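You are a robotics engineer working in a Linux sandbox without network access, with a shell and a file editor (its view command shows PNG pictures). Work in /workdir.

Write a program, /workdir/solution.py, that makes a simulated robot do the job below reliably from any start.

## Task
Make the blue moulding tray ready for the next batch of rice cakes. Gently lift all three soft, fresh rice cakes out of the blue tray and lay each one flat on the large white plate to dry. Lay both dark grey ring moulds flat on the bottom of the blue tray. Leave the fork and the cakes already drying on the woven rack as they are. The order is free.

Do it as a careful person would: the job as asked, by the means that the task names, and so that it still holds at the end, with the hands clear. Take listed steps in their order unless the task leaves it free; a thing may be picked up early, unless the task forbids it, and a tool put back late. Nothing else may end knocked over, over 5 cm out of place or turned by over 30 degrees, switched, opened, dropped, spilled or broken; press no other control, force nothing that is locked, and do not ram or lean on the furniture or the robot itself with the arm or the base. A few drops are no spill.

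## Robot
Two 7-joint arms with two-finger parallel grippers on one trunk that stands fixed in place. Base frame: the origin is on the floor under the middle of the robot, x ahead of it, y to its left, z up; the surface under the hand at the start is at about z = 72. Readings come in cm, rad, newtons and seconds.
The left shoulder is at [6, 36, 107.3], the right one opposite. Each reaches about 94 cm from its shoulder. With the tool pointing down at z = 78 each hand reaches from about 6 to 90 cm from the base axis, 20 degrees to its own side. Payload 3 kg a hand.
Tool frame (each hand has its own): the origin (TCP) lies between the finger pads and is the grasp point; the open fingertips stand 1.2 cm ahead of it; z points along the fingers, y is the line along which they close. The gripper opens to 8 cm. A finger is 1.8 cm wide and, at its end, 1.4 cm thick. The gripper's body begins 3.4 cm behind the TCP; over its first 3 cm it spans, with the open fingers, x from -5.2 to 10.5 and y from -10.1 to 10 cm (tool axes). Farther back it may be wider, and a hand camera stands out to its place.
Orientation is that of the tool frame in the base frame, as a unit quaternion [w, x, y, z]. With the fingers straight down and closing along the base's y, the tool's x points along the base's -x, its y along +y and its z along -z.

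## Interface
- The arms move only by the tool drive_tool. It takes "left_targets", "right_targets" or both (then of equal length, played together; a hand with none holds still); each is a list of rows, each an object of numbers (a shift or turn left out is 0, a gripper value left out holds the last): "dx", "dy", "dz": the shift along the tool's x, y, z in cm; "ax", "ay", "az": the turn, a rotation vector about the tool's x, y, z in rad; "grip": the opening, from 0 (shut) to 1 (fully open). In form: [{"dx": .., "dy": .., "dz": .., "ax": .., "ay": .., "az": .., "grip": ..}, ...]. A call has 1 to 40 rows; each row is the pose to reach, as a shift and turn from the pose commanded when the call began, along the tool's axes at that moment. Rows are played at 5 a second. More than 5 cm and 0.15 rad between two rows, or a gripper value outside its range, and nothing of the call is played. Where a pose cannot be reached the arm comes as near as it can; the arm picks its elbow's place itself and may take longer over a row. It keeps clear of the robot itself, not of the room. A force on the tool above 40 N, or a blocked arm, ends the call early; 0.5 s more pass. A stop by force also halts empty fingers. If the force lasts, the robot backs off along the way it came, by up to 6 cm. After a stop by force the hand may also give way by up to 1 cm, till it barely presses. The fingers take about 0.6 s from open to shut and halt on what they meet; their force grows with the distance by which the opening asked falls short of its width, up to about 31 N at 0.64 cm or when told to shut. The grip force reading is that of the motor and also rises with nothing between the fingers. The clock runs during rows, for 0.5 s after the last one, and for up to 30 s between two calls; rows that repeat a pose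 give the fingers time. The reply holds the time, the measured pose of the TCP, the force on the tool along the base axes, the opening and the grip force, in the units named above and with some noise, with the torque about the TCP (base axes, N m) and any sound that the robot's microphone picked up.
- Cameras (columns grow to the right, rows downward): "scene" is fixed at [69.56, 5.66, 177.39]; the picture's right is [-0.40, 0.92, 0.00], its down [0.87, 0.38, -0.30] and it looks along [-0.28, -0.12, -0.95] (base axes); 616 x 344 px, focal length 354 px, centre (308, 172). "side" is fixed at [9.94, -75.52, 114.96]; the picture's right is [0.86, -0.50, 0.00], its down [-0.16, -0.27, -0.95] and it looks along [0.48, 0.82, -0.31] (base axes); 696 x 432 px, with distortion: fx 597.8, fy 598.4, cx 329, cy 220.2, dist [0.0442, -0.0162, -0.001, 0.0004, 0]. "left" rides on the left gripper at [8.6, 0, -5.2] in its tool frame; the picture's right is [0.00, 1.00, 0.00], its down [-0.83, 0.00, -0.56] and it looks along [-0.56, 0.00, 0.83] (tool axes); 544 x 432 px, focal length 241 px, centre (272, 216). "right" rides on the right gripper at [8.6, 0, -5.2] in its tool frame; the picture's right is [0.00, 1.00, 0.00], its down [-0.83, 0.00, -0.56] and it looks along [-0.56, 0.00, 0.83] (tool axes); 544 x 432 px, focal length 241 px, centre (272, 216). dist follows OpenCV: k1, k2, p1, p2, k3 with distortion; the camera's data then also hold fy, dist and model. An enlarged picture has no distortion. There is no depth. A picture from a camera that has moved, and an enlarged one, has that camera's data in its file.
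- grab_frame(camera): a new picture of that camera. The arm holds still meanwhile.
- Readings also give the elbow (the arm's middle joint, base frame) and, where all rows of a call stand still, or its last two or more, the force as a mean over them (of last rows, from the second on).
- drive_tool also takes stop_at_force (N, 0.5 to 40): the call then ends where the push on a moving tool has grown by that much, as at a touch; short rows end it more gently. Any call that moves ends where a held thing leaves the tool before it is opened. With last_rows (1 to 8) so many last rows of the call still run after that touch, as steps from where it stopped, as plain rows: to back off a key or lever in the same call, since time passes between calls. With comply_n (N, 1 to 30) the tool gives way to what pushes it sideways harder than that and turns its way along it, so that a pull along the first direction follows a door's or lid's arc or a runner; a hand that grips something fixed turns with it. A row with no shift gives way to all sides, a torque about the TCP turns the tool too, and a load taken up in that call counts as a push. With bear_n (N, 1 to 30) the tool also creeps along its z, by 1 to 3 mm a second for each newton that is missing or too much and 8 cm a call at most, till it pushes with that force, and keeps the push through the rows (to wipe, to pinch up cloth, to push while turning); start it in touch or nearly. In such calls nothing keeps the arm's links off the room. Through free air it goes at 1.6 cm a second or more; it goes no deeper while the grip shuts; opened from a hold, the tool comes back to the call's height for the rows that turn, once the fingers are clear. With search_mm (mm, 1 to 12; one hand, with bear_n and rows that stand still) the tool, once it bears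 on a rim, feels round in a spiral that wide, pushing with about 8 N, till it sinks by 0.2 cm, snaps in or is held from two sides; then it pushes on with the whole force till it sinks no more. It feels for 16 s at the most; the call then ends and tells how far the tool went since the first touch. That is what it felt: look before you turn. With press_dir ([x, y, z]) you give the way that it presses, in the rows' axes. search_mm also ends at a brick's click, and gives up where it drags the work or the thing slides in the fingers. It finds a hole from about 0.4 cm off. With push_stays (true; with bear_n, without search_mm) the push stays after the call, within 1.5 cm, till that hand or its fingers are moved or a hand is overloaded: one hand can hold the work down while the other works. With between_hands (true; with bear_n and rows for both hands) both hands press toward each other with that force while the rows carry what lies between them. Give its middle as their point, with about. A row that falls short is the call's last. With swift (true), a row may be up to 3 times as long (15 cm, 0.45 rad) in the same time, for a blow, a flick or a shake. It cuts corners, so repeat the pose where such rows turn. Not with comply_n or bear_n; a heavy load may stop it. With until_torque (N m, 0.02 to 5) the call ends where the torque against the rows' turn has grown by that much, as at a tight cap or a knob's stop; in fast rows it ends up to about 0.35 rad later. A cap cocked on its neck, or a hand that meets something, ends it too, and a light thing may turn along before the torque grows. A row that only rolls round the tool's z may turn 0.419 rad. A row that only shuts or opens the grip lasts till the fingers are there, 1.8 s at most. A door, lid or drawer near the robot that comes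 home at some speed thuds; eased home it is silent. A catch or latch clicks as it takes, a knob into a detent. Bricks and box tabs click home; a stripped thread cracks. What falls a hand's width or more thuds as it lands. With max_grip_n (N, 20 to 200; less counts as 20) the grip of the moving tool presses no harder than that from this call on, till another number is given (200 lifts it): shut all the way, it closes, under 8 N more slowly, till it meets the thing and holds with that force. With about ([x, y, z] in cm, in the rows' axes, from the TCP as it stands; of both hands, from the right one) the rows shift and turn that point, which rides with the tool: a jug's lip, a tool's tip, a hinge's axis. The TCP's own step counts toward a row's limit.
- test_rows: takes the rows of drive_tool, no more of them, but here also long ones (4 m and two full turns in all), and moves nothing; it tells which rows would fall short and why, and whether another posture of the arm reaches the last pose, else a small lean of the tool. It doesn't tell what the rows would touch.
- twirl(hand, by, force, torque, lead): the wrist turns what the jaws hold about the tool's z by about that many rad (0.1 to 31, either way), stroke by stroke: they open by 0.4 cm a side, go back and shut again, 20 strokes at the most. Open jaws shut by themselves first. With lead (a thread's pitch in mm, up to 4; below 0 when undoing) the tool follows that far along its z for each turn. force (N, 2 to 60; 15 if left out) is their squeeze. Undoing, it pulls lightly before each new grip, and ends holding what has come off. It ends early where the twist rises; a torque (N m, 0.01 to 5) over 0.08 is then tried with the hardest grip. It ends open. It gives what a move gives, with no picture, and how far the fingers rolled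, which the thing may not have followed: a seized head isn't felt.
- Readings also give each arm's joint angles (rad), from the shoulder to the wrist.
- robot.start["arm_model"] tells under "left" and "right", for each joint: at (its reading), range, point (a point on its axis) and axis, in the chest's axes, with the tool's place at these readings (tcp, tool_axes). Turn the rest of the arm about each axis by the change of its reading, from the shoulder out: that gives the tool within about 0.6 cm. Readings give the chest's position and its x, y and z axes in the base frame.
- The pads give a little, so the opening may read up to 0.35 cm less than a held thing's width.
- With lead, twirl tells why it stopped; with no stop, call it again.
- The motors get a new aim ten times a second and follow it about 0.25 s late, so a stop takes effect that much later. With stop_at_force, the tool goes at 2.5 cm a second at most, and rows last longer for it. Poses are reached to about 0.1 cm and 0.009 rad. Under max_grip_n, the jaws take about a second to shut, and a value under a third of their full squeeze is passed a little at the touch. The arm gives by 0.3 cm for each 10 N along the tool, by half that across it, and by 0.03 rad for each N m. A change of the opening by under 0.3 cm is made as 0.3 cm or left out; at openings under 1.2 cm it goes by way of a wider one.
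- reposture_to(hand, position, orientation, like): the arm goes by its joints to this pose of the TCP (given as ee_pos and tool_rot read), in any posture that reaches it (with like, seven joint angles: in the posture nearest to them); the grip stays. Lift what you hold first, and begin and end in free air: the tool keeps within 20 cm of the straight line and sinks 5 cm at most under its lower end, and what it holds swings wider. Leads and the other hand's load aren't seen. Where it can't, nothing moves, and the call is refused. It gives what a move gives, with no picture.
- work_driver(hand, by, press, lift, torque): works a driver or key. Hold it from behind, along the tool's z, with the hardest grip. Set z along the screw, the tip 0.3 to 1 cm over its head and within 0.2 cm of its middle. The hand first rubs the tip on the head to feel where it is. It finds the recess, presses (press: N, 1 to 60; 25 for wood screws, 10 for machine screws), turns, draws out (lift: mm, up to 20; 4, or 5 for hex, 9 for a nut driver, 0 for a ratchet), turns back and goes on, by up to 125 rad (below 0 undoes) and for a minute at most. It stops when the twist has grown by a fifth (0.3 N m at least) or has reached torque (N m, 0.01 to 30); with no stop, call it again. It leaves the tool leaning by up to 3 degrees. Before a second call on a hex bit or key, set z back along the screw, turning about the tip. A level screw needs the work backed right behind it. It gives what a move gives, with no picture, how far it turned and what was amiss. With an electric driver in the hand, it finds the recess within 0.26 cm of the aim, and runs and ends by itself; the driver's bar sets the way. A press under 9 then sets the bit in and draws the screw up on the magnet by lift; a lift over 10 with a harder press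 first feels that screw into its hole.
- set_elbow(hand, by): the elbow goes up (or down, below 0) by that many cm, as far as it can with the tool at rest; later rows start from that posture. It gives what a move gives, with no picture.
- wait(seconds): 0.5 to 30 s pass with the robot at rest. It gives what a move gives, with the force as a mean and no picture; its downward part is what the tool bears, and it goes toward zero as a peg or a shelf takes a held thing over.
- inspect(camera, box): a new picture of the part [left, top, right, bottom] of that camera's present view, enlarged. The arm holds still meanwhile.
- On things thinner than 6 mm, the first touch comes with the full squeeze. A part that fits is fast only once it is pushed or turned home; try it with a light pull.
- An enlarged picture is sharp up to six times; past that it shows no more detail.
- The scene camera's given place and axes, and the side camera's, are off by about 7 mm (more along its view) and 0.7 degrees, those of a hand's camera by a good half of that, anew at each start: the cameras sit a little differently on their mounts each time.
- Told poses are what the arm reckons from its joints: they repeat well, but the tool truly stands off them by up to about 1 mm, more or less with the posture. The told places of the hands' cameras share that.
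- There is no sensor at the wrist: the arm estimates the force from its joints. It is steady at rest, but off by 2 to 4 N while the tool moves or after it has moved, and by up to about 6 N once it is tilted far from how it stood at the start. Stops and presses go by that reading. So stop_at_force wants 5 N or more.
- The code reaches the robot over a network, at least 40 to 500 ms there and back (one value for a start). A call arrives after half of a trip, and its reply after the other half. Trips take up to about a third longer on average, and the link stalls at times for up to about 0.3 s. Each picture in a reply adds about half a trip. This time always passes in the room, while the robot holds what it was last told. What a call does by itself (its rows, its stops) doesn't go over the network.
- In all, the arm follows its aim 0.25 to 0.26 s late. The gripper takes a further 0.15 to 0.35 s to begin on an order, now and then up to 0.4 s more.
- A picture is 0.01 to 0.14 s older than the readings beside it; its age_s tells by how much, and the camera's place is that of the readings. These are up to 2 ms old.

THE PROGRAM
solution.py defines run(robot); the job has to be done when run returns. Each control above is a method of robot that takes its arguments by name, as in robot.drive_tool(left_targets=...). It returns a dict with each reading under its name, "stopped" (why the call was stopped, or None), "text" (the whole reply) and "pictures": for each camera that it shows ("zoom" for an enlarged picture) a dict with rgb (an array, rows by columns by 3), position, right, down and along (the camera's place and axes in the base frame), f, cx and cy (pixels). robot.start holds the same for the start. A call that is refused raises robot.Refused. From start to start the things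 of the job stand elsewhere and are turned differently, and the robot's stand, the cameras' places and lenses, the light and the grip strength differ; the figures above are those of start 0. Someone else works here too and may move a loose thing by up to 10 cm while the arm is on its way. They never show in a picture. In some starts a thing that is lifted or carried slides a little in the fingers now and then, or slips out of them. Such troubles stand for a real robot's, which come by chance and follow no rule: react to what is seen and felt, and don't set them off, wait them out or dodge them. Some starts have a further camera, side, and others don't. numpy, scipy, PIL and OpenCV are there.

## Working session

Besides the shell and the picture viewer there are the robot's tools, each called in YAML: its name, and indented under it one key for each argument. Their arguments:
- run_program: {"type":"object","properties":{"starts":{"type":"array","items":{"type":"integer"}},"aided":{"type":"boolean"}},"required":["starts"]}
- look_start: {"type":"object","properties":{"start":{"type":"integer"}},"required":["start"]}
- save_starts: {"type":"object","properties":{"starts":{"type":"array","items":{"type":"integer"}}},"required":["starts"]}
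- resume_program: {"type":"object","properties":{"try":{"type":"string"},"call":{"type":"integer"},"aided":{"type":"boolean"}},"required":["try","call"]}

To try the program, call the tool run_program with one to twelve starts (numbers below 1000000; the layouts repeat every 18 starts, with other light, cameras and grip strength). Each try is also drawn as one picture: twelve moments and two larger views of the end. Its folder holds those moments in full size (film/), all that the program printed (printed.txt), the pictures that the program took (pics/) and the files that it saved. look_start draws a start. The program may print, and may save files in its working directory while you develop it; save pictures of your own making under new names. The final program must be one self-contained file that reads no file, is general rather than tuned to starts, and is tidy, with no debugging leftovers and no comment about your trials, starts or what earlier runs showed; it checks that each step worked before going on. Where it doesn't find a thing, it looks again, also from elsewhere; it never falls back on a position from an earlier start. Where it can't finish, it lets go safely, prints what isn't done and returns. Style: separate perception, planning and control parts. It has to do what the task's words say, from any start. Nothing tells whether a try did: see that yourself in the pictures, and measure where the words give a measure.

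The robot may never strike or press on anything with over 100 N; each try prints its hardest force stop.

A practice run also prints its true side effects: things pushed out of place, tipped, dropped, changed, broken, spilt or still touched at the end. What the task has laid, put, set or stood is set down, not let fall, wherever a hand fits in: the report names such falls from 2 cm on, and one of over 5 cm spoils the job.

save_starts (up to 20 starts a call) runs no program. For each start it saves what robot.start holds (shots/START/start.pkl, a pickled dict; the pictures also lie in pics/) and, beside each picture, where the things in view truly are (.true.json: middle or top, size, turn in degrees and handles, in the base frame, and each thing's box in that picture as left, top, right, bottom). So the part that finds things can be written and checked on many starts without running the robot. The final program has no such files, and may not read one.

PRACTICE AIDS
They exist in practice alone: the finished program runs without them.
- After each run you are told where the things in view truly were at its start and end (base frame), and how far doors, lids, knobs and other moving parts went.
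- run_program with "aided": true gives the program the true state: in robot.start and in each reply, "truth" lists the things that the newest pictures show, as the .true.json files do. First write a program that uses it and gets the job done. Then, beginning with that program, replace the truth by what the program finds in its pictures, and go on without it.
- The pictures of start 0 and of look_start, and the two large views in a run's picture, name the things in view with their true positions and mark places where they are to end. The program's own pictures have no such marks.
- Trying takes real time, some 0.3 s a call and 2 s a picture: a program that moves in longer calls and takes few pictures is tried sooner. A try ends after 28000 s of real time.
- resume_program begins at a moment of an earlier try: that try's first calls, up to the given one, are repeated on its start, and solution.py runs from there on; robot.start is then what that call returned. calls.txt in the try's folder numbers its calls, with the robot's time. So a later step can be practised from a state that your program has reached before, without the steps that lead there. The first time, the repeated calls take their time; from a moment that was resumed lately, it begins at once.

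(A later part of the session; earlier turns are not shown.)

run_program:
  starts: [142,143,144,145,146,147,148,149,150]

```text
start 142: the program ran to its end; ended at 258 s after 137 calls; force stops 0; side effects: none; picture: runs/046_start142/film.png
truly, at the start (base frame, cm): fresh rice cake middle [33.3, -13.2, 73.0]; dinner plate middle [72.9, -12.1, 73.4], turned 94.0 degrees; fresh rice cake middle [39.4, -15.2, 73.0]; fresh rice cake middle [38.7, -4.9, 73.0]; ring mould middle [53.4, -4.4, 72.6], turned 0.0 degrees; blue tray top [33.8, -8.0, 72.3], turned -89.0 degrees; ring mould middle [69.4, 9.8, 72.6], turned -97.0 degrees; drying rice cake middle [62.0, 18.6, 72.7], turned 154.0 degrees; drying rice cake middle [67.4, 18.7, 72.8], turned -113.0 degrees; drying rice cake middle [62.1, 24.2, 72.7], turned -110.0 degrees; drying rice cake middle [67.3, 23.9, 72.8], turned -97.0 degrees; drying rice cake middle [55.7, 18.1, 72.7], turned 67.0 degrees; drying rice cake middle [72.7, 18.7, 72.8], turned 64.0 degrees; drying rice cake middle [55.6, 24.0, 72.7], turned -154.0 degrees; drying rice cake middle [72.5, 24.1, 72.7], turned 10.0 degrees; drying rice cake middle [67.3, 29.2, 72.8], turned 6.0 degrees
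truly, at the end (base frame, cm): fresh rice cake middle [70.8, -9.0, 73.4]; dinner plate middle [72.9, -12.1, 73.4], turned 94.0 degrees; fresh rice cake middle [70.9, -15.2, 73.4]; fresh rice cake middle [76.5, -12.0, 73.6]; ring mould middle [38.5, -2.8, 72.9], turned 0.0 degrees; blue tray top [33.9, -7.9, 72.3], turned -89.0 degrees; ring mould middle [33.7, -17.7, 72.9], turned 134.0 degrees; drying rice cake middle [61.7, 48.3, 72.8], turned 67.0 degrees; drying rice cake middle [57.3, 42.5, 72.7], turned -69.0 degrees; drying rice cake middle [62.9, 42.7, 72.7], turned -148.0 degrees; drying rice cake middle [55.4, 48.3, 72.7], turned 142.0 degrees; drying rice cake middle [67.1, 48.1, 72.7], turned 179.0 degrees; drying rice cake middle [68.1, 42.0, 72.8], turned -69.0 degrees; drying rice cake middle [62.4, 36.7, 72.7], turned -29.0 degrees; drying rice cake middle [50.9, 42.8, 72.7], turned -121.0 degrees; drying rice cake middle [55.8, 53.7, 72.8], turned 58.0 degrees
Done: the cakes lie on the plate and the rings in the tray.

start 143: the program ran to its end; ended at 322 s after 137 calls; force stops 0; side effects: none; picture: runs/046_start143/film.png
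truly, at the start (base frame, cm): fresh rice cake middle [33.3, -8.2, 73.0]; dinner plate middle [75.6, -10.2, 73.5], turned -128.0 degrees; fresh rice cake middle [39.4, -10.2, 73.0]; fresh rice cake middle [38.7, 0.1, 73.0]; ring mould middle [52.5, 12.9, 72.6], turned 179.0 degrees; blue tray top [33.8, -2.9, 72.3], turned -89.0 degrees; ring mould middle [68.1, 15.5, 72.6], turned -8.0 degrees; stained tin lid middle [64.8, -34.7, 65.7], turned -87.0 degrees; drying rice cake middle [55.7, 23.1, 72.7], turned 67.0 degrees; drying rice cake middle [49.4, 24.3, 72.7], turned -82.0 degrees; drying rice cake middle [62.0, 23.6, 72.7], turned 154.0 degrees; drying rice cake middle [55.6, 29.0, 72.7], turned -154.0 degrees; drying rice cake middle [43.5, 25.5, 72.8], turned 43.0 degrees; drying rice cake middle [49.2, 30.1, 72.7], turned 144.0 degrees; drying rice cake middle [62.1, 29.2, 72.7], turned -110.0 degrees; drying rice cake middle [67.4, 23.7, 72.8], turned -113.0 degrees
truly, at the end (base frame, cm): fresh rice cake middle [73.5, -7.0, 73.5]; dinner plate middle [75.6, -10.2, 73.5], turned -128.0 degrees; fresh rice cake middle [73.5, -13.1, 73.4]; fresh rice cake middle [79.2, -10.0, 73.7]; ring mould middle [33.8, -12.7, 72.9], turned 102.0 degrees; blue tray top [33.9, -2.9, 72.3], turned -89.0 degrees; ring mould middle [38.4, 2.0, 72.9], turned -29.0 degrees; drying rice cake middle [57.3, 47.5, 72.7], turned -69.0 degrees; drying rice cake middle [62.4, 41.8, 72.7], turned -29.0 degrees; drying rice cake middle [62.9, 47.7, 72.7], turned -148.0 degrees; drying rice cake middle [56.4, 41.4, 72.7], turned 97.0 degrees; drying rice cake middle [68.1, 47.0, 72.8], turned -69.0 degrees; drying rice cake middle [67.8, 41.8, 72.7], turned -161.0 degrees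; drying rice cake middle [61.7, 53.3, 72.8], turned 67.0 degrees; drying rice cake middle [55.4, 53.3, 72.7], turned 142.0 degrees; drying rice cake middle [50.8, 47.8, 72.7], turned -121.0 degrees
Done: the cakes lie on the plate and the rings in the tray.

start 144: the program ran to its end; ended at 277 s after 137 calls; force stops 0; side effects: none; picture: runs/046_start144/film.png
truly, at the start (base frame, cm): fresh rice cake middle [33.3, -3.2, 73.0]; dinner plate middle [65.2, -6.1, 73.2], turned -171.0 degrees; fresh rice cake middle [39.4, -5.2, 73.0]; fresh rice cake middle [38.7, 5.1, 73.0]; ring mould middle [57.8, 18.1, 72.6], turned 65.0 degrees; blue tray top [33.9, 2.0, 72.3], turned -89.0 degrees; ring mould middle [69.0, 18.6, 72.6], turned -34.0 degrees; drying rice cake middle [55.7, 28.1, 72.7], turned 67.0 degrees; drying rice cake middle [62.0, 28.6, 72.7], turned 154.0 degrees; drying rice cake middle [55.6, 34.0, 72.7], turned -154.0 degrees; drying rice cake middle [62.1, 34.2, 72.7], turned -110.0 degrees; drying rice cake middle [49.4, 29.3, 72.7], turned -82.0 degrees; drying rice cake middle [67.4, 28.7, 72.8], turned -113.0 degrees; drying rice cake middle [67.3, 33.9, 72.8], turned -97.0 degrees; drying rice cake middle [49.2, 35.1, 72.7], turned 144.0 degrees; drying rice cake middle [62.0, 39.6, 72.7], turned -11.0 degrees
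truly, at the end (base frame, cm): fresh rice cake middle [63.4, -2.9, 73.3]; dinner plate middle [65.2, -6.1, 73.2], turned -171.0 degrees; fresh rice cake middle [63.5, -9.4, 73.3]; fresh rice cake middle [69.2, -6.0, 73.3]; ring mould middle [38.9, -2.9, 72.9], turned 69.0 degrees; blue tray top [33.9, 2.0, 72.3], turned -89.0 degrees; ring mould middle [38.4, 7.5, 72.9], turned -34.0 degrees; drying rice cake middle [62.4, 46.7, 72.7], turned -29.0 degrees; drying rice cake middle [56.4, 46.4, 72.7], turned 97.0 degrees; drying rice cake middle [62.0, 39.6, 72.7], turned -11.0 degrees; drying rice cake middle [55.3, 40.2, 72.7], turned -164.0 degrees; drying rice cake middle [67.8, 46.8, 72.7], turned -161.0 degrees; drying rice cake middle [57.3, 52.5, 72.7], turned -69.0 degrees; drying rice cake middle [62.9, 52.7, 72.7], turned -148.0 degrees; drying rice cake middle [67.3, 39.2, 72.8], turned 6.0 degrees; drying rice cake middle [50.0, 46.6, 72.8], turned 173.0 degrees
Done: the cakes lie on the plate and the rings in the tray.

start 145: the program ran to its end; ended at 264 s after 137 calls; force stops 0; side effects: none; picture: runs/046_start145/film.png
truly, at the start (base frame, cm): fresh rice cake middle [33.3, -13.2, 73.0]; dinner plate middle [75.1, -11.8, 73.5], turned 4.0 degrees; fresh rice cake middle [39.4, -15.2, 73.0]; fresh rice cake middle [38.7, -4.9, 73.0]; ring mould middle [53.8, -2.3, 72.6], turned 61.0 degrees; blue tray top [33.8, -8.0, 72.3], turned -89.0 degrees; ring mould middle [74.9, 10.2, 72.8], turned -97.0 degrees; drying rice cake middle [67.4, 18.7, 72.8], turned -113.0 degrees; drying rice cake middle [72.7, 18.7, 72.8], turned 64.0 degrees; drying rice cake middle [62.0, 18.6, 72.7], turned 154.0 degrees; drying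 rice cake middle [67.3, 23.9, 72.8], turned -97.0 degrees; drying rice cake middle [72.5, 24.1, 72.7], turned 10.0 degrees; drying rice cake middle [62.1, 24.2, 72.7], turned -110.0 degrees; drying rice cake middle [55.7, 18.1, 72.7], turned 67.0 degrees; drying rice cake middle [55.6, 24.0, 72.7], turned -154.0 degrees; drying rice cake middle [67.3, 29.2, 72.8], turned 6.0 degrees
truly, at the end (base frame, cm): fresh rice cake middle [73.2, -8.6, 73.5]; dinner plate middle [75.1, -11.8, 73.5], turned 4.0 degrees; fresh rice cake middle [73.3, -14.8, 73.4]; fresh rice cake middle [78.9, -11.6, 73.6]; ring mould middle [38.7, -2.8, 72.9], turned 61.0 degrees; blue tray top [33.9, -7.9, 72.3], turned -89.0 degrees; ring mould middle [34.0, -17.6, 72.9], turned -149.0 degrees; drying rice cake middle [61.7, 48.3, 72.8], turned 67.0 degrees; drying rice cake middle [57.3, 42.5, 72.7], turned -69.0 degrees; drying rice cake middle [62.9, 42.7, 72.7], turned -148.0 degrees; drying rice cake middle [55.4, 48.3, 72.7], turned 142.0 degrees; drying rice cake middle [67.1, 48.1, 72.7], turned 179.0 degrees; drying rice cake middle [68.1, 42.0, 72.8], turned -69.0 degrees; drying rice cake middle [62.4, 36.7, 72.7], turned -29.0 degrees; drying rice cake middle [56.4, 36.4, 72.7], turned 97.0 degrees; drying rice cake middle [55.8, 53.7, 72.8], turned 58.0 degrees
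Done: the cakes lie on the plate and the rings in the tray.

start 146: the program ran to its end; ended at 306 s after 143 calls; force stops 0; side effects: none; picture: runs/046_start146/film.png
truly, at the start (base frame, cm): fresh rice cake middle [34.6, -6.7, 73.1]; dinner plate middle [77.3, -8.7, 73.5], turned 166.0 degrees; fresh rice cake middle [28.6, -4.7, 73.0]; fresh rice cake middle [29.4, -15.1, 73.2]; ring mould middle [59.0, 13.2, 72.6], turned 149.0 degrees; blue tray top [34.2, -11.9, 72.5], turned 92.0 degrees; ring mould middle [71.8, 13.5, 72.6], turned -8.0 degrees; drying rice cake middle [62.0, 23.6, 72.7], turned 154.0 degrees; drying rice cake middle [55.7, 23.1, 72.7], turned 67.0 degrees; drying rice cake middle [67.4, 23.7, 72.8], turned -113.0 degrees; drying rice cake middle [62.1, 29.2, 72.7], turned -110.0 degrees; drying rice cake middle [55.6, 29.0, 72.7], turned -154.0 degrees; drying rice cake middle [67.3, 28.9, 72.8], turned -97.0 degrees; drying rice cake middle [49.4, 24.3, 72.7], turned -82.0 degrees; drying rice cake middle [72.7, 23.7, 72.8], turned 64.0 degrees; drying rice cake middle [62.0, 34.6, 72.7], turned -11.0 degrees
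truly, at the end (base frame, cm): fresh rice cake middle [79.8, -11.5, 73.5]; dinner plate middle [77.3, -8.7, 73.5], turned 166.0 degrees; fresh rice cake middle [73.5, -9.7, 73.5]; fresh rice cake middle [78.1, -5.7, 73.6]; ring mould middle [28.9, -7.4, 73.0], turned 150.0 degrees; blue tray top [34.2, -11.9, 72.5], turned 92.0 degrees; ring mould middle [29.2, -17.3, 73.1], turned -8.0 degrees; drying rice cake middle [57.3, 47.5, 72.7], turned -69.0 degrees; drying rice cake middle [62.4, 41.7, 72.7], turned -29.0 degrees; drying rice cake middle [62.9, 47.7, 72.7], turned -148.0 degrees; drying rice cake middle [56.4, 41.4, 72.7], turned 97.0 degrees; drying rice cake middle [68.1, 47.0, 72.8], turned -69.0 degrees; drying rice cake middle [67.8, 41.8, 72.7], turned -161.0 degrees; drying rice cake middle [61.7, 53.3, 72.8], turned 67.0 degrees; drying rice cake middle [55.4, 53.3, 72.7], turned 142.0 degrees; drying rice cake middle [50.9, 47.8, 72.7], turned -121.0 degrees
Done: the cakes lie on the plate and the rings in the tray.

start 147: the program ran to its end; ended at 281 s after 136 calls; force stops 0; side effects: none; picture: runs/046_start147/film.png
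truly, at the start (base frame, cm): fresh rice cake middle [38.3, -8.2, 73.0]; dinner plate middle [74.3, -12.0, 73.4], turned 34.0 degrees; fresh rice cake middle [44.4, -10.2, 73.0]; fresh rice cake middle [43.7, 0.1, 73.0]; ring mould middle [66.1, 12.5, 72.6], turned 147.0 degrees; blue tray top [38.8, -3.0, 72.3], turned -89.0 degrees; ring mould middle [79.6, 13.2, 72.8], turned -127.0 degrees; drying rice cake middle [48.5, 25.5, 72.8], turned 43.0 degrees; drying rice cake middle [42.6, 24.7, 72.7], turned 112.0 degrees; drying rice cake middle [54.4, 24.3, 72.7], turned -82.0 degrees; drying rice cake middle [49.0, 31.1, 72.7], turned -156.0 degrees; drying rice cake middle [43.6, 30.9, 72.7], turned -108.0 degrees; drying rice cake middle [36.9, 23.7, 72.7], turned 157.0 degrees; drying rice cake middle [54.2, 30.0, 72.7], turned 144.0 degrees; drying rice cake middle [38.2, 29.4, 72.7], turned -80.0 degrees; drying rice cake middle [60.7, 23.1, 72.7], turned 67.0 degrees
truly, at the end (base frame, cm): fresh rice cake middle [71.9, -8.0, 73.4]; dinner plate middle [74.3, -12.0, 73.4], turned 34.0 degrees; fresh rice cake middle [71.2, -14.3, 73.4]; fresh rice cake middle [77.9, -11.5, 73.5]; ring mould middle [43.5, 2.3, 72.9], turned 148.0 degrees; blue tray top [38.9, -2.9, 72.3], turned -89.0 degrees; ring mould middle [38.7, -12.3, 72.9], turned 156.0 degrees; drying rice cake middle [62.3, 47.5, 72.7], turned -69.0 degrees; drying rice cake middle [61.4, 41.4, 72.7], turned 97.0 degrees; drying rice cake middle [55.9, 47.8, 72.7], turned -121.0 degrees; drying rice cake middle [55.0, 41.6, 72.8], turned 173.0 degrees; drying rice cake middle [67.4, 41.7, 72.7], turned -29.0 degrees; drying rice cake middle [60.4, 53.3, 72.7], turned 142.0 degrees; drying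 rice cake middle [67.9, 47.7, 72.7], turned -148.0 degrees; drying rice cake middle [60.3, 35.2, 72.7], turned -164.0 degrees; drying rice cake middle [54.1, 53.5, 72.8], turned -76.0 degrees
Done: the cakes lie on the plate and the rings in the tray.

start 148: the program ran to its end; ended at 272 s after 138 calls; force stops 0; side effects: none; picture: runs/046_start148/film.png
truly, at the start (base frame, cm): fresh rice cake middle [38.3, -3.2, 73.0]; dinner plate middle [76.9, -5.1, 73.4], turned -105.0 degrees; fresh rice cake middle [44.4, -5.2, 73.0]; fresh rice cake middle [43.7, 5.1, 73.0]; ring mould middle [59.6, 18.1, 72.6], turned -129.0 degrees; blue tray top [38.8, 2.1, 72.3], turned -89.0 degrees; ring mould middle [77.4, 18.0, 72.6], turned -71.0 degrees; drying rice cake middle [54.4, 29.3, 72.7], turned -82.0 degrees; drying rice cake middle [60.7, 28.1, 72.7], turned 67.0 degrees; drying rice cake middle [48.5, 30.5, 72.8], turned 43.0 degrees; drying rice cake middle [54.2, 35.1, 72.7], turned 144.0 degrees; drying rice cake middle [60.6, 34.0, 72.7], turned -154.0 degrees; drying rice cake middle [67.0, 28.6, 72.7], turned 154.0 degrees; drying rice cake middle [42.6, 29.7, 72.7], turned 112.0 degrees; stained tin lid middle [69.8, -29.7, 65.7], turned -87.0 degrees; drying rice cake middle [49.0, 36.1, 72.7], turned -156.0 degrees
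truly, at the end (base frame, cm): fresh rice cake middle [79.5, -7.6, 73.5]; dinner plate middle [76.9, -5.1, 73.4], turned -105.0 degrees; fresh rice cake middle [73.4, -7.0, 73.4]; fresh rice cake middle [76.8, -1.0, 73.5]; ring mould middle [43.5, 7.3, 72.9], turned -134.0 degrees; blue tray top [38.9, 2.2, 72.3], turned -89.0 degrees; ring mould middle [43.6, -2.7, 72.9], turned -71.0 degrees; drying rice cake middle [61.4, 46.4, 72.7], turned 97.0 degrees; drying rice cake middle [55.0, 46.6, 72.8], turned 173.0 degrees; drying rice cake middle [60.3, 40.2, 72.7], turned -164.0 degrees; drying rice cake middle [54.0, 41.0, 72.7], turned -48.0 degrees; drying rice cake middle [67.4, 46.8, 72.7], turned -29.0 degrees; drying rice cake middle [62.3, 52.5, 72.7], turned -69.0 degrees; drying rice cake middle [67.0, 39.7, 72.7], turned -11.0 degrees; drying rice cake middle [55.8, 52.8, 72.7], turned -121.0 degrees; drying rice cake middle [60.6, 34.0, 72.7], turned -154.0 degrees
Done: the cakes lie on the plate and the rings in the tray.

start 149: the program ran to its end; ended at 317 s after 141 calls; force stops 0; side effects: none; picture: runs/046_start149/film.png
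truly, at the start (base frame, cm): fresh rice cake middle [40.1, -3.5, 73.1]; dinner plate middle [90.6, -12.2, 73.4], turned 121.0 degrees; fresh rice cake middle [33.9, -1.6, 73.0]; fresh rice cake middle [34.9, -12.1, 73.1]; ring mould middle [57.9, 12.0, 72.6], turned 76.0 degrees; blue tray top [39.7, -9.0, 72.4], turned 91.0 degrees; ring mould middle [75.4, 13.9, 72.6], turned -58.0 degrees; drying rice cake middle [67.0, 23.6, 72.7], turned 154.0 degrees; drying rice cake middle [60.7, 23.1, 72.7], turned 67.0 degrees; drying rice cake middle [72.4, 23.7, 72.8], turned -113.0 degrees; drying rice cake middle [67.1, 29.2, 72.7], turned -110.0 degrees; drying rice cake middle [72.3, 28.9, 72.8], turned -97.0 degrees; drying rice cake middle [60.6, 29.0, 72.7], turned -154.0 degrees; drying rice cake middle [77.7, 23.7, 72.8], turned 64.0 degrees; drying rice cake middle [54.4, 24.3, 72.7], turned -82.0 degrees; drying rice cake middle [77.5, 29.1, 72.7], turned 10.0 degrees
truly, at the end (base frame, cm): fresh rice cake middle [92.4, -15.3, 73.4]; dinner plate middle [90.6, -12.2, 73.4], turned 121.0 degrees; fresh rice cake middle [86.6, -13.2, 73.5]; fresh rice cake middle [90.7, -8.3, 73.4]; ring mould middle [34.2, -13.8, 73.1], turned 75.0 degrees; blue tray top [39.7, -8.7, 72.4], turned 91.0 degrees; ring mould middle [34.5, -3.9, 73.0], turned -58.0 degrees; drying rice cake middle [62.3, 47.5, 72.7], turned -69.0 degrees; drying rice cake middle [61.4, 41.4, 72.7], turned 97.0 degrees; drying rice cake middle [55.8, 47.8, 72.7], turned -121.0 degrees; drying rice cake middle [55.0, 41.6, 72.8], turned 173.0 degrees; drying rice cake middle [67.4, 41.8, 72.7], turned -29.0 degrees; drying rice cake middle [60.4, 53.3, 72.7], turned 142.0 degrees; drying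 rice cake middle [67.9, 47.7, 72.7], turned -148.0 degrees; drying rice cake middle [60.3, 35.2, 72.7], turned -164.0 degrees; drying rice cake middle [54.1, 53.5, 72.8], turned -76.0 degrees
Done: the cakes lie on the plate and the rings in the tray.

start 150: the program ran to its end; ended at 269 s after 139 calls; force stops 0; side effects: none; picture: runs/046_start150/film.png
truly, at the start (base frame, cm): fresh rice cake middle [33.3, -13.2, 73.0]; dinner plate middle [69.9, -15.5, 73.4], turned 49.0 degrees; fresh rice cake middle [39.4, -15.2, 73.0]; fresh rice cake middle [38.7, -4.9, 73.0]; ring mould middle [60.5, 9.3, 72.6], turned -169.0 degrees; blue tray top [33.8, -8.0, 72.3], turned -89.0 degrees; ring mould middle [69.6, 9.1, 72.6], turned 162.0 degrees; drying rice cake middle [55.7, 18.1, 72.7], turned 67.0 degrees; drying rice cake middle [49.4, 19.3, 72.7], turned -82.0 degrees; drying rice cake middle [62.0, 18.6, 72.7], turned 154.0 degrees; drying rice cake middle [55.6, 24.0, 72.7], turned -154.0 degrees; drying rice cake middle [62.1, 24.2, 72.7], turned -110.0 degrees; drying rice cake middle [49.2, 25.1, 72.7], turned 144.0 degrees; drying rice cake middle [67.4, 18.7, 72.8], turned -113.0 degrees; drying rice cake middle [43.5, 20.5, 72.8], turned 43.0 degrees; drying rice cake middle [67.3, 23.9, 72.8], turned -97.0 degrees
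truly, at the end (base frame, cm): fresh rice cake middle [68.1, -12.5, 73.4]; dinner plate middle [69.9, -15.5, 73.4], turned 49.0 degrees; fresh rice cake middle [68.1, -18.9, 73.4]; fresh rice cake middle [73.9, -15.6, 73.5]; ring mould middle [38.3, -3.1, 72.9], turned -146.0 degrees; blue tray top [33.9, -7.9, 72.3], turned -89.0 degrees; ring mould middle [39.1, -13.2, 72.9], turned 136.0 degrees; drying rice cake middle [61.7, 48.3, 72.8], turned 67.0 degrees; drying rice cake middle [57.3, 42.5, 72.7], turned -69.0 degrees; drying rice cake middle [62.9, 42.7, 72.7], turned -148.0 degrees; drying rice cake middle [55.4, 48.3, 72.7], turned 142.0 degrees; drying rice cake middle [67.1, 48.1, 72.7], turned 179.0 degrees; drying rice cake middle [68.1, 42.0, 72.8], turned -69.0 degrees; drying rice cake middle [62.4, 36.7, 72.7], turned -29.0 degrees; drying rice cake middle [56.4, 36.4, 72.7], turned 97.0 degrees; drying rice cake middle [50.9, 42.8, 72.7], turned -121.0 degrees
Done: the cakes lie on the plate and the rings in the tray.
```

```bash
cd /workdir && md5sum solution.py && wc -l solution.py
```

```text
4bbcade989e14fb7a23ff43c328a6883  solution.py
1308 solution.py
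```

run_program:
  starts: [151,152,153,154,155,156,157,158,159]

```text
start 151: the program ran to its end; ended at 260 s after 137 calls; force stops 0; side effects: none; picture: runs/047_start151/film.png
truly, at the start (base frame, cm): fresh rice cake middle [34.8, -12.6, 73.0]; dinner plate middle [74.4, -12.3, 73.5], turned 6.0 degrees; fresh rice cake middle [40.9, -14.5, 73.0]; fresh rice cake middle [40.0, -4.1, 73.0]; ring mould middle [54.3, -1.3, 72.6], turned -174.0 degrees; blue tray top [35.2, -7.3, 72.3], turned -88.0 degrees; ring mould middle [71.8, 10.6, 72.6], turned -89.0 degrees; drying rice cake middle [62.0, 18.6, 72.7], turned 154.0 degrees; drying rice cake middle [55.7, 18.1, 72.7], turned 67.0 degrees; drying rice cake middle [67.4, 18.7, 72.8], turned -113.0 degrees; drying rice cake middle [62.1, 24.2, 72.7], turned -110.0 degrees; drying rice cake middle [55.6, 24.0, 72.7], turned -154.0 degrees; drying rice cake middle [67.3, 23.9, 72.8], turned -97.0 degrees; drying rice cake middle [49.4, 19.3, 72.7], turned -82.0 degrees; drying rice cake middle [72.7, 18.7, 72.8], turned 64.0 degrees; drying rice cake middle [72.5, 24.1, 72.7], turned 10.0 degrees
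truly, at the end (base frame, cm): fresh rice cake middle [72.7, -8.9, 73.4]; dinner plate middle [74.4, -12.3, 73.5], turned 6.0 degrees; fresh rice cake middle [72.7, -15.4, 73.4]; fresh rice cake middle [78.4, -12.1, 73.6]; ring mould middle [39.9, -2.2, 72.9], turned -175.0 degrees; blue tray top [35.2, -7.3, 72.3], turned -88.0 degrees; ring mould middle [35.8, -17.2, 72.9], turned -106.0 degrees; drying rice cake middle [61.7, 48.3, 72.8], turned 67.0 degrees; drying rice cake middle [57.3, 42.5, 72.7], turned -69.0 degrees; drying rice cake middle [62.9, 42.7, 72.7], turned -148.0 degrees; drying rice cake middle [55.4, 48.3, 72.7], turned 142.0 degrees; drying rice cake middle [67.1, 48.1, 72.7], turned 179.0 degrees; drying rice cake middle [68.1, 42.0, 72.8], turned -69.0 degrees; drying rice cake middle [62.4, 36.7, 72.7], turned -29.0 degrees; drying rice cake middle [56.4, 36.4, 72.7], turned 97.0 degrees; drying rice cake middle [55.8, 53.7, 72.8], turned 58.0 degrees
Done: the cakes lie on the plate and the rings in the tray.

start 152: the program ran to its end; ended at 380 s after 198 calls; force stops 0; side effects: none; picture: runs/047_start152/film.png
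truly, at the start (base frame, cm): fresh rice cake middle [34.1, -11.3, 73.1]; dinner plate middle [77.5, -8.2, 73.5], turned -16.0 degrees; fresh rice cake middle [33.4, -18.3, 73.2]; fresh rice cake middle [42.6, -15.6, 73.2]; ring mould middle [74.9, 15.2, 72.8], turned -102.0 degrees; blue tray top [39.2, -11.2, 72.4], turned -175.0 degrees; ring mould middle [64.8, 14.4, 72.6], turned 118.0 degrees; blue moulding tray middle [39.2, -11.2, 74.7], turned -175.0 degrees; fork middle [44.8, -6.8, 73.0], turned -149.0 degrees; drying rice cake middle [55.7, 23.1, 72.7], turned 67.0 degrees; steel bowl middle [38.3, -38.1, 66.6], turned -90.0 degrees; drying rice cake middle [62.0, 23.6, 72.7], turned 154.0 degrees; drying rice cake middle [49.4, 24.3, 72.7], turned -82.0 degrees; drying rice cake middle [67.4, 23.7, 72.8], turned -113.0 degrees; drying rice cake middle [55.6, 29.0, 72.7], turned -154.0 degrees; stained tin lid middle [64.8, -34.8, 65.7], turned -88.0 degrees
truly, at the end (base frame, cm): fresh rice cake middle [79.1, -11.2, 73.5]; dinner plate middle [77.5, -8.2, 73.5], turned -16.0 degrees; fresh rice cake middle [73.1, -9.3, 73.5]; fresh rice cake middle [78.2, -5.0, 73.6]; ring mould middle [45.2, -14.7, 73.1], turned -102.0 degrees; blue tray top [39.9, -10.8, 72.4], turned -174.0 degrees; ring mould middle [29.7, -12.0, 73.0], turned 152.0 degrees; drying rice cake middle [57.3, 47.5, 72.7], turned -69.0 degrees; drying rice cake middle [62.4, 41.7, 72.7], turned -29.0 degrees; drying rice cake middle [62.9, 47.7, 72.7], turned -148.0 degrees; drying rice cake middle [56.4, 41.4, 72.7], turned 97.0 degrees; drying rice cake middle [68.1, 47.0, 72.8], turned -69.0 degrees; drying rice cake middle [61.7, 53.3, 72.8], turned 67.0 degrees; drying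 rice cake middle [67.8, 41.8, 72.7], turned -161.0 degrees; drying rice cake middle [55.4, 53.3, 72.7], turned 142.0 degrees; drying rice cake middle [50.9, 47.8, 72.7], turned -121.0 degrees
Looking again: the rice cake slipped out of the hand.
Looking again: the rice cake did not come up with the hand.
Looking again: the rice cake did not come up with the hand.
Done: the cakes lie on the plate and the rings in the tray.

start 153: the program ran to its end; ended at 332 s after 137 calls; force stops 0; side effects: none; picture: runs/047_start153/film.png
truly, at the start (base frame, cm): fresh rice cake middle [33.3, -3.2, 73.0]; dinner plate middle [69.7, -4.9, 73.4], turned -76.0 degrees; fresh rice cake middle [39.4, -5.2, 73.0]; fresh rice cake middle [38.7, 5.1, 73.0]; ring mould middle [58.4, 19.2, 72.6], turned -161.0 degrees; blue tray top [33.9, 2.0, 72.3], turned -89.0 degrees; ring mould middle [75.0, 19.3, 72.8], turned -147.0 degrees; drying rice cake middle [62.0, 28.6, 72.7], turned 154.0 degrees; drying rice cake middle [62.1, 34.2, 72.7], turned -110.0 degrees; drying rice cake middle [67.4, 28.7, 72.8], turned -113.0 degrees; drying rice cake middle [67.3, 33.9, 72.8], turned -97.0 degrees; drying rice cake middle [55.7, 28.1, 72.7], turned 67.0 degrees; drying rice cake middle [55.6, 34.0, 72.7], turned -154.0 degrees; drying rice cake middle [62.0, 39.6, 72.7], turned -11.0 degrees; drying rice cake middle [72.7, 28.7, 72.8], turned 64.0 degrees; drying rice cake middle [67.3, 39.2, 72.8], turned 6.0 degrees
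truly, at the end (base frame, cm): fresh rice cake middle [68.0, -1.7, 73.4]; dinner plate middle [69.7, -4.9, 73.4], turned -76.0 degrees; fresh rice cake middle [68.0, -8.1, 73.4]; fresh rice cake middle [73.8, -4.7, 73.5]; ring mould middle [38.8, 7.0, 72.9], turned -135.0 degrees; blue tray top [33.8, 2.1, 72.3], turned -89.0 degrees; ring mould middle [34.0, -7.5, 72.9], turned 154.0 degrees; drying rice cake middle [62.4, 46.7, 72.7], turned -29.0 degrees; drying rice cake middle [56.4, 46.4, 72.7], turned 97.0 degrees; drying rice cake middle [62.0, 39.6, 72.7], turned -11.0 degrees; drying rice cake middle [55.3, 40.2, 72.7], turned -164.0 degrees; drying rice cake middle [67.8, 46.8, 72.7], turned -161.0 degrees; drying rice cake middle [57.3, 52.5, 72.7], turned -69.0 degrees; drying rice cake middle [62.9, 52.7, 72.7], turned -148.0 degrees; drying rice cake middle [67.3, 39.2, 72.8], turned 6.0 degrees; drying rice cake middle [50.0, 46.6, 72.8], turned 173.0 degrees
Done: the cakes lie on the plate and the rings in the tray.

start 154: the program ran to its end; ended at 277 s after 137 calls; force stops 0; side effects: none; picture: runs/047_start154/film.png
truly, at the start (base frame, cm): fresh rice cake middle [38.3, -8.2, 73.0]; dinner plate middle [76.3, -10.2, 73.4], turned -98.0 degrees; fresh rice cake middle [44.4, -10.2, 73.0]; fresh rice cake middle [43.7, 0.1, 73.0]; ring mould middle [61.2, 11.0, 72.6], turned 44.0 degrees; blue tray top [38.8, -3.0, 72.3], turned -89.0 degrees; ring mould middle [76.8, 13.3, 72.6], turned 20.0 degrees; drying rice cake middle [67.0, 23.6, 72.7], turned 154.0 degrees; drying rice cake middle [60.7, 23.1, 72.7], turned 67.0 degrees; drying rice cake middle [72.4, 23.7, 72.8], turned -113.0 degrees; drying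 rice cake middle [67.1, 29.2, 72.7], turned -110.0 degrees; drying rice cake middle [60.6, 29.0, 72.7], turned -154.0 degrees; drying rice cake middle [54.4, 24.3, 72.7], turned -82.0 degrees; drying rice cake middle [72.3, 28.9, 72.8], turned -97.0 degrees; drying rice cake middle [77.7, 23.7, 72.8], turned 64.0 degrees; drying rice cake middle [54.2, 30.0, 72.7], turned 144.0 degrees
truly, at the end (base frame, cm): fresh rice cake middle [74.3, -6.7, 73.4]; dinner plate middle [76.3, -10.2, 73.4], turned -98.0 degrees; fresh rice cake middle [74.3, -13.0, 73.4]; fresh rice cake middle [80.1, -9.8, 73.5]; ring mould middle [43.8, -7.7, 72.9], turned 44.0 degrees; blue tray top [38.9, -2.9, 72.3], turned -89.0 degrees; ring mould middle [43.8, 2.4, 72.9], turned 21.0 degrees; drying rice cake middle [62.3, 47.5, 72.7], turned -69.0 degrees; drying rice cake middle [61.4, 41.4, 72.7], turned 97.0 degrees; drying rice cake middle [55.9, 47.8, 72.7], turned -121.0 degrees; drying rice cake middle [55.0, 41.6, 72.8], turned 173.0 degrees; drying rice cake middle [67.4, 41.7, 72.7], turned -29.0 degrees; drying rice cake middle [60.4, 53.3, 72.7], turned 142.0 degrees; drying rice cake middle [67.9, 47.7, 72.7], turned -148.0 degrees; drying rice cake middle [60.3, 35.2, 72.7], turned -164.0 degrees; drying rice cake middle [54.1, 53.5, 72.8], turned -76.0 degrees
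Done: the cakes lie on the plate and the rings in the tray.

start 155: the program ran to its end; ended at 272 s after 137 calls; force stops 0; side effects: none; picture: runs/047_start155/film.png
truly, at the start (base frame, cm): fresh rice cake middle [34.8, -2.6, 73.0]; dinner plate middle [74.2, -3.0, 73.5], turned -80.0 degrees; fresh rice cake middle [40.4, -5.6, 73.0]; fresh rice cake middle [41.5, 4.7, 73.0]; ring mould middle [63.8, 18.2, 72.6], turned -50.0 degrees; blue tray top [36.2, 2.5, 72.3], turned -99.0 degrees; ring mould middle [74.5, 19.6, 72.8], turned 39.0 degrees; drying rice cake middle [55.6, 34.0, 72.7], turned -154.0 degrees; drying rice cake middle [55.7, 28.1, 72.7], turned 67.0 degrees; drying rice cake middle [49.4, 29.3, 72.7], turned -82.0 degrees; drying rice cake middle [49.2, 35.1, 72.7], turned 144.0 degrees; drying rice cake middle [55.3, 40.2, 72.7], turned -164.0 degrees; drying rice cake middle [62.1, 34.2, 72.7], turned -110.0 degrees; drying rice cake middle [62.0, 28.6, 72.7], turned 154.0 degrees; drying rice cake middle [43.5, 30.5, 72.8], turned 43.0 degrees; drying rice cake middle [44.0, 36.1, 72.7], turned -156.0 degrees
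truly, at the end (base frame, cm): fresh rice cake middle [72.4, 0.0, 73.4]; dinner plate middle [74.2, -3.0, 73.5], turned -80.0 degrees; fresh rice cake middle [72.3, -6.3, 73.4]; fresh rice cake middle [78.2, -3.1, 73.6]; ring mould middle [34.6, -7.1, 72.9], turned -137.0 degrees; blue tray top [36.2, 2.5, 72.3], turned -99.0 degrees; ring mould middle [41.6, 6.7, 72.9], turned 38.0 degrees; drying rice cake middle [62.4, 46.7, 72.7], turned -29.0 degrees; drying rice cake middle [56.4, 46.4, 72.7], turned 97.0 degrees; drying rice cake middle [62.0, 39.6, 72.7], turned -11.0 degrees; drying rice cake middle [55.3, 40.2, 72.7], turned -164.0 degrees; drying rice cake middle [67.8, 46.8, 72.7], turned -161.0 degrees; drying rice cake middle [57.3, 52.5, 72.7], turned -69.0 degrees; drying rice cake middle [62.9, 52.7, 72.7], turned -148.0 degrees; drying rice cake middle [67.3, 39.2, 72.8], turned 6.0 degrees; drying rice cake middle [50.0, 46.6, 72.8], turned 173.0 degrees
Done: the cakes lie on the plate and the rings in the tray.

start 156: the program ran to its end; ended at 309 s after 136 calls; force stops 0; side effects: none; picture: runs/047_start156/film.png
truly, at the start (base frame, cm): fresh rice cake middle [34.9, 2.8, 73.0]; dinner plate middle [79.0, -13.3, 73.5], turned 101.0 degrees; fresh rice cake middle [28.9, 4.9, 73.0]; fresh rice cake middle [29.4, -5.4, 73.0]; ring mould middle [55.6, 8.1, 72.6], turned 37.0 degrees; blue tray top [34.3, -2.4, 72.3], turned 90.0 degrees; ring mould middle [72.8, 13.0, 72.6], turned 165.0 degrees; drying rice cake middle [55.7, 23.1, 72.7], turned 67.0 degrees; drying rice cake middle [49.4, 24.3, 72.7], turned -82.0 degrees; drying rice cake middle [62.0, 23.6, 72.7], turned 154.0 degrees; drying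 rice cake middle [55.6, 29.0, 72.7], turned -154.0 degrees; drying rice cake middle [49.2, 30.1, 72.7], turned 144.0 degrees; drying rice cake middle [43.5, 25.5, 72.8], turned 43.0 degrees; drying rice cake middle [62.1, 29.2, 72.7], turned -110.0 degrees; drying rice cake middle [67.4, 23.7, 72.8], turned -113.0 degrees; drying rice cake middle [44.0, 31.1, 72.7], turned -156.0 degrees
truly, at the end (base frame, cm): fresh rice cake middle [81.0, -16.5, 73.5]; dinner plate middle [79.0, -13.3, 73.5], turned 101.0 degrees; fresh rice cake middle [75.1, -14.4, 73.6]; fresh rice cake middle [80.0, -10.1, 73.5]; ring mould middle [28.9, -7.2, 72.9], turned 37.0 degrees; blue tray top [34.2, -2.2, 72.3], turned 90.0 degrees; ring mould middle [29.0, 2.9, 72.9], turned 165.0 degrees; drying rice cake middle [62.4, 41.7, 72.7], turned -29.0 degrees; drying rice cake middle [62.9, 47.7, 72.7], turned -148.0 degrees; drying rice cake middle [57.3, 47.5, 72.7], turned -69.0 degrees; drying rice cake middle [56.4, 41.4, 72.7], turned 97.0 degrees; drying rice cake middle [67.8, 41.8, 72.7], turned -161.0 degrees; drying rice cake middle [61.7, 53.3, 72.8], turned 67.0 degrees; drying rice cake middle [55.4, 53.3, 72.7], turned 142.0 degrees; drying rice cake middle [62.0, 34.6, 72.7], turned -11.0 degrees; drying rice cake middle [50.0, 41.6, 72.8], turned 173.0 degrees
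Done: the cakes lie on the plate and the rings in the tray.

start 157: the program ran to its end; ended at 367 s after 177 calls; force stops 0; side effects: none; picture: runs/047_start157/film.png
truly, at the start (base frame, cm): fresh rice cake middle [32.1, -4.2, 73.3]; dinner plate middle [76.2, -8.3, 73.4], turned 105.0 degrees; fresh rice cake middle [30.1, -10.3, 73.3]; fresh rice cake middle [40.9, -9.2, 73.2]; ring mould middle [50.9, 16.9, 72.6], turned -179.0 degrees; blue tray top [37.7, -4.5, 72.5], turned -177.0 degrees; ring mould middle [67.2, 14.0, 72.6], turned 80.0 degrees; drying rice cake middle [48.5, 25.5, 72.8], turned 43.0 degrees; drying rice cake middle [54.4, 24.3, 72.7], turned -82.0 degrees; drying rice cake middle [42.6, 24.7, 72.7], turned 112.0 degrees; drying rice cake middle [49.0, 31.1, 72.7], turned -156.0 degrees; drying rice cake middle [54.2, 30.0, 72.7], turned 144.0 degrees; drying rice cake middle [43.6, 30.9, 72.7], turned -108.0 degrees; drying rice cake middle [60.7, 23.1, 72.7], turned 67.0 degrees; drying rice cake middle [60.6, 29.0, 72.7], turned -154.0 degrees; drying rice cake middle [36.9, 23.7, 72.7], turned 157.0 degrees
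truly, at the end (base frame, cm): fresh rice cake middle [79.7, -8.3, 73.5]; dinner plate middle [76.2, -8.3, 73.4], turned 105.0 degrees; fresh rice cake middle [74.4, -11.6, 73.5]; fresh rice cake middle [74.4, -5.1, 73.4]; ring mould middle [27.8, -4.8, 73.3], turned 142.0 degrees; blue tray top [38.1, -4.4, 72.5], turned -177.0 degrees; ring mould middle [43.4, -9.0, 73.0], turned 81.0 degrees; drying rice cake middle [62.3, 47.5, 72.7], turned -69.0 degrees; drying rice cake middle [61.4, 41.4, 72.7], turned 97.0 degrees; drying rice cake middle [55.9, 47.8, 72.7], turned -121.0 degrees; drying rice cake middle [55.0, 41.6, 72.8], turned 173.0 degrees; drying rice cake middle [67.4, 41.7, 72.7], turned -29.0 degrees; drying rice cake middle [60.4, 53.3, 72.7], turned 142.0 degrees; drying rice cake middle [67.9, 47.7, 72.7], turned -148.0 degrees; drying rice cake middle [60.3, 35.2, 72.7], turned -164.0 degrees; drying rice cake middle [54.1, 53.5, 72.8], turned -76.0 degrees
Looking again: the rice cake slipped out of the hand.
Looking again: the rice cake did not come up with the hand.
Done: the cakes lie on the plate and the rings in the tray.

start 158: the program ran to its end; ended at 268 s after 137 calls; force stops 0; side effects: none; picture: runs/047_start158/film.png
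truly, at the start (base frame, cm): fresh rice cake middle [33.3, -8.2, 73.0]; dinner plate middle [71.9, -12.9, 73.4], turned 164.0 degrees; fresh rice cake middle [39.4, -10.2, 73.0]; fresh rice cake middle [38.7, 0.1, 73.0]; ring mould middle [57.9, 10.5, 72.6], turned -162.0 degrees; blue tray top [33.8, -3.0, 72.3], turned -89.0 degrees; ring mould middle [68.0, 13.0, 72.6], turned -90.0 degrees; drying rice cake middle [55.6, 29.0, 72.7], turned -154.0 degrees; drying rice cake middle [55.7, 23.1, 72.7], turned 67.0 degrees; drying rice cake middle [62.0, 23.6, 72.7], turned 154.0 degrees; drying rice cake middle [62.1, 29.2, 72.7], turned -110.0 degrees; drying rice cake middle [49.4, 24.3, 72.7], turned -82.0 degrees; drying rice cake middle [55.3, 35.2, 72.7], turned -164.0 degrees; drying rice cake middle [62.0, 34.6, 72.7], turned -11.0 degrees; drying rice cake middle [49.2, 30.1, 72.7], turned 144.0 degrees; drying rice cake middle [67.3, 28.9, 72.8], turned -97.0 degrees
truly, at the end (base frame, cm): fresh rice cake middle [69.8, -9.9, 73.4]; dinner plate middle [71.9, -12.9, 73.4], turned 164.0 degrees; fresh rice cake middle [69.5, -16.6, 73.4]; fresh rice cake middle [75.5, -12.9, 73.5]; ring mould middle [38.7, 2.2, 72.9], turned -162.0 degrees; blue tray top [33.9, -2.9, 72.3], turned -89.0 degrees; ring mould middle [33.8, -12.7, 72.9], turned -168.0 degrees; drying rice cake middle [62.4, 41.7, 72.7], turned -29.0 degrees; drying rice cake middle [67.8, 41.8, 72.7], turned -161.0 degrees; drying rice cake middle [62.0, 34.6, 72.7], turned -11.0 degrees; drying rice cake middle [55.3, 35.2, 72.7], turned -164.0 degrees; drying rice cake middle [67.3, 34.2, 72.8], turned 6.0 degrees; drying rice cake middle [73.1, 41.4, 72.8], turned 94.0 degrees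; drying rice cake middle [73.2, 47.9, 72.7], turned -30.0 degrees; drying rice cake middle [49.1, 35.9, 72.7], turned -48.0 degrees; drying rice cake middle [62.1, 29.2, 72.7], turned -110.0 degrees
Done: the cakes lie on the plate and the rings in the tray.

start 159: the program ran to its end; ended at 267 s after 138 calls; force stops 0; side effects: none; picture: runs/047_start159/film.png
truly, at the start (base frame, cm): fresh rice cake middle [38.3, -3.2, 73.0]; dinner plate middle [70.4, -4.8, 73.2], turned 89.0 degrees; fresh rice cake middle [44.4, -5.2, 73.0]; fresh rice cake middle [43.7, 5.1, 73.0]; ring mould middle [64.2, 16.4, 72.6], turned 153.0 degrees; blue tray top [38.8, 2.1, 72.3], turned -89.0 degrees; ring mould middle [73.0, 18.0, 72.6], turned -90.0 degrees; drying rice cake middle [48.5, 30.5, 72.8], turned 43.0 degrees; drying rice cake middle [42.6, 29.7, 72.7], turned 112.0 degrees; drying rice cake middle [54.4, 29.3, 72.7], turned -82.0 degrees; drying rice cake middle [36.9, 28.7, 72.7], turned 157.0 degrees; drying rice cake middle [49.0, 36.1, 72.7], turned -156.0 degrees; drying rice cake middle [43.6, 36.0, 72.7], turned -108.0 degrees; drying rice cake middle [54.2, 35.1, 72.7], turned 144.0 degrees; drying rice cake middle [38.2, 34.4, 72.7], turned -80.0 degrees; drying rice cake middle [60.7, 28.1, 72.7], turned 67.0 degrees
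truly, at the end (base frame, cm): fresh rice cake middle [68.5, -1.9, 73.3]; dinner plate middle [70.4, -4.8, 73.2], turned 89.0 degrees; fresh rice cake middle [68.5, -8.3, 73.3]; fresh rice cake middle [74.2, -4.8, 73.3]; ring mould middle [43.5, 7.1, 72.9], turned 153.0 degrees; blue tray top [38.8, 2.0, 72.3], turned -89.0 degrees; ring mould middle [43.9, -3.1, 72.9], turned -90.0 degrees; drying rice cake middle [61.4, 46.4, 72.7], turned 97.0 degrees; drying rice cake middle [55.0, 46.6, 72.8], turned 173.0 degrees; drying rice cake middle [60.3, 40.2, 72.7], turned -164.0 degrees; drying rice cake middle [54.0, 41.0, 72.7], turned -48.0 degrees; drying rice cake middle [67.4, 46.8, 72.7], turned -29.0 degrees; drying rice cake middle [62.3, 52.5, 72.7], turned -69.0 degrees; drying rice cake middle [67.0, 39.7, 72.7], turned -11.0 degrees; drying rice cake middle [55.8, 52.8, 72.7], turned -121.0 degrees; drying rice cake middle [67.9, 52.7, 72.7], turned -148.0 degrees
Done: the cakes lie on the plate and the rings in the tray.
```

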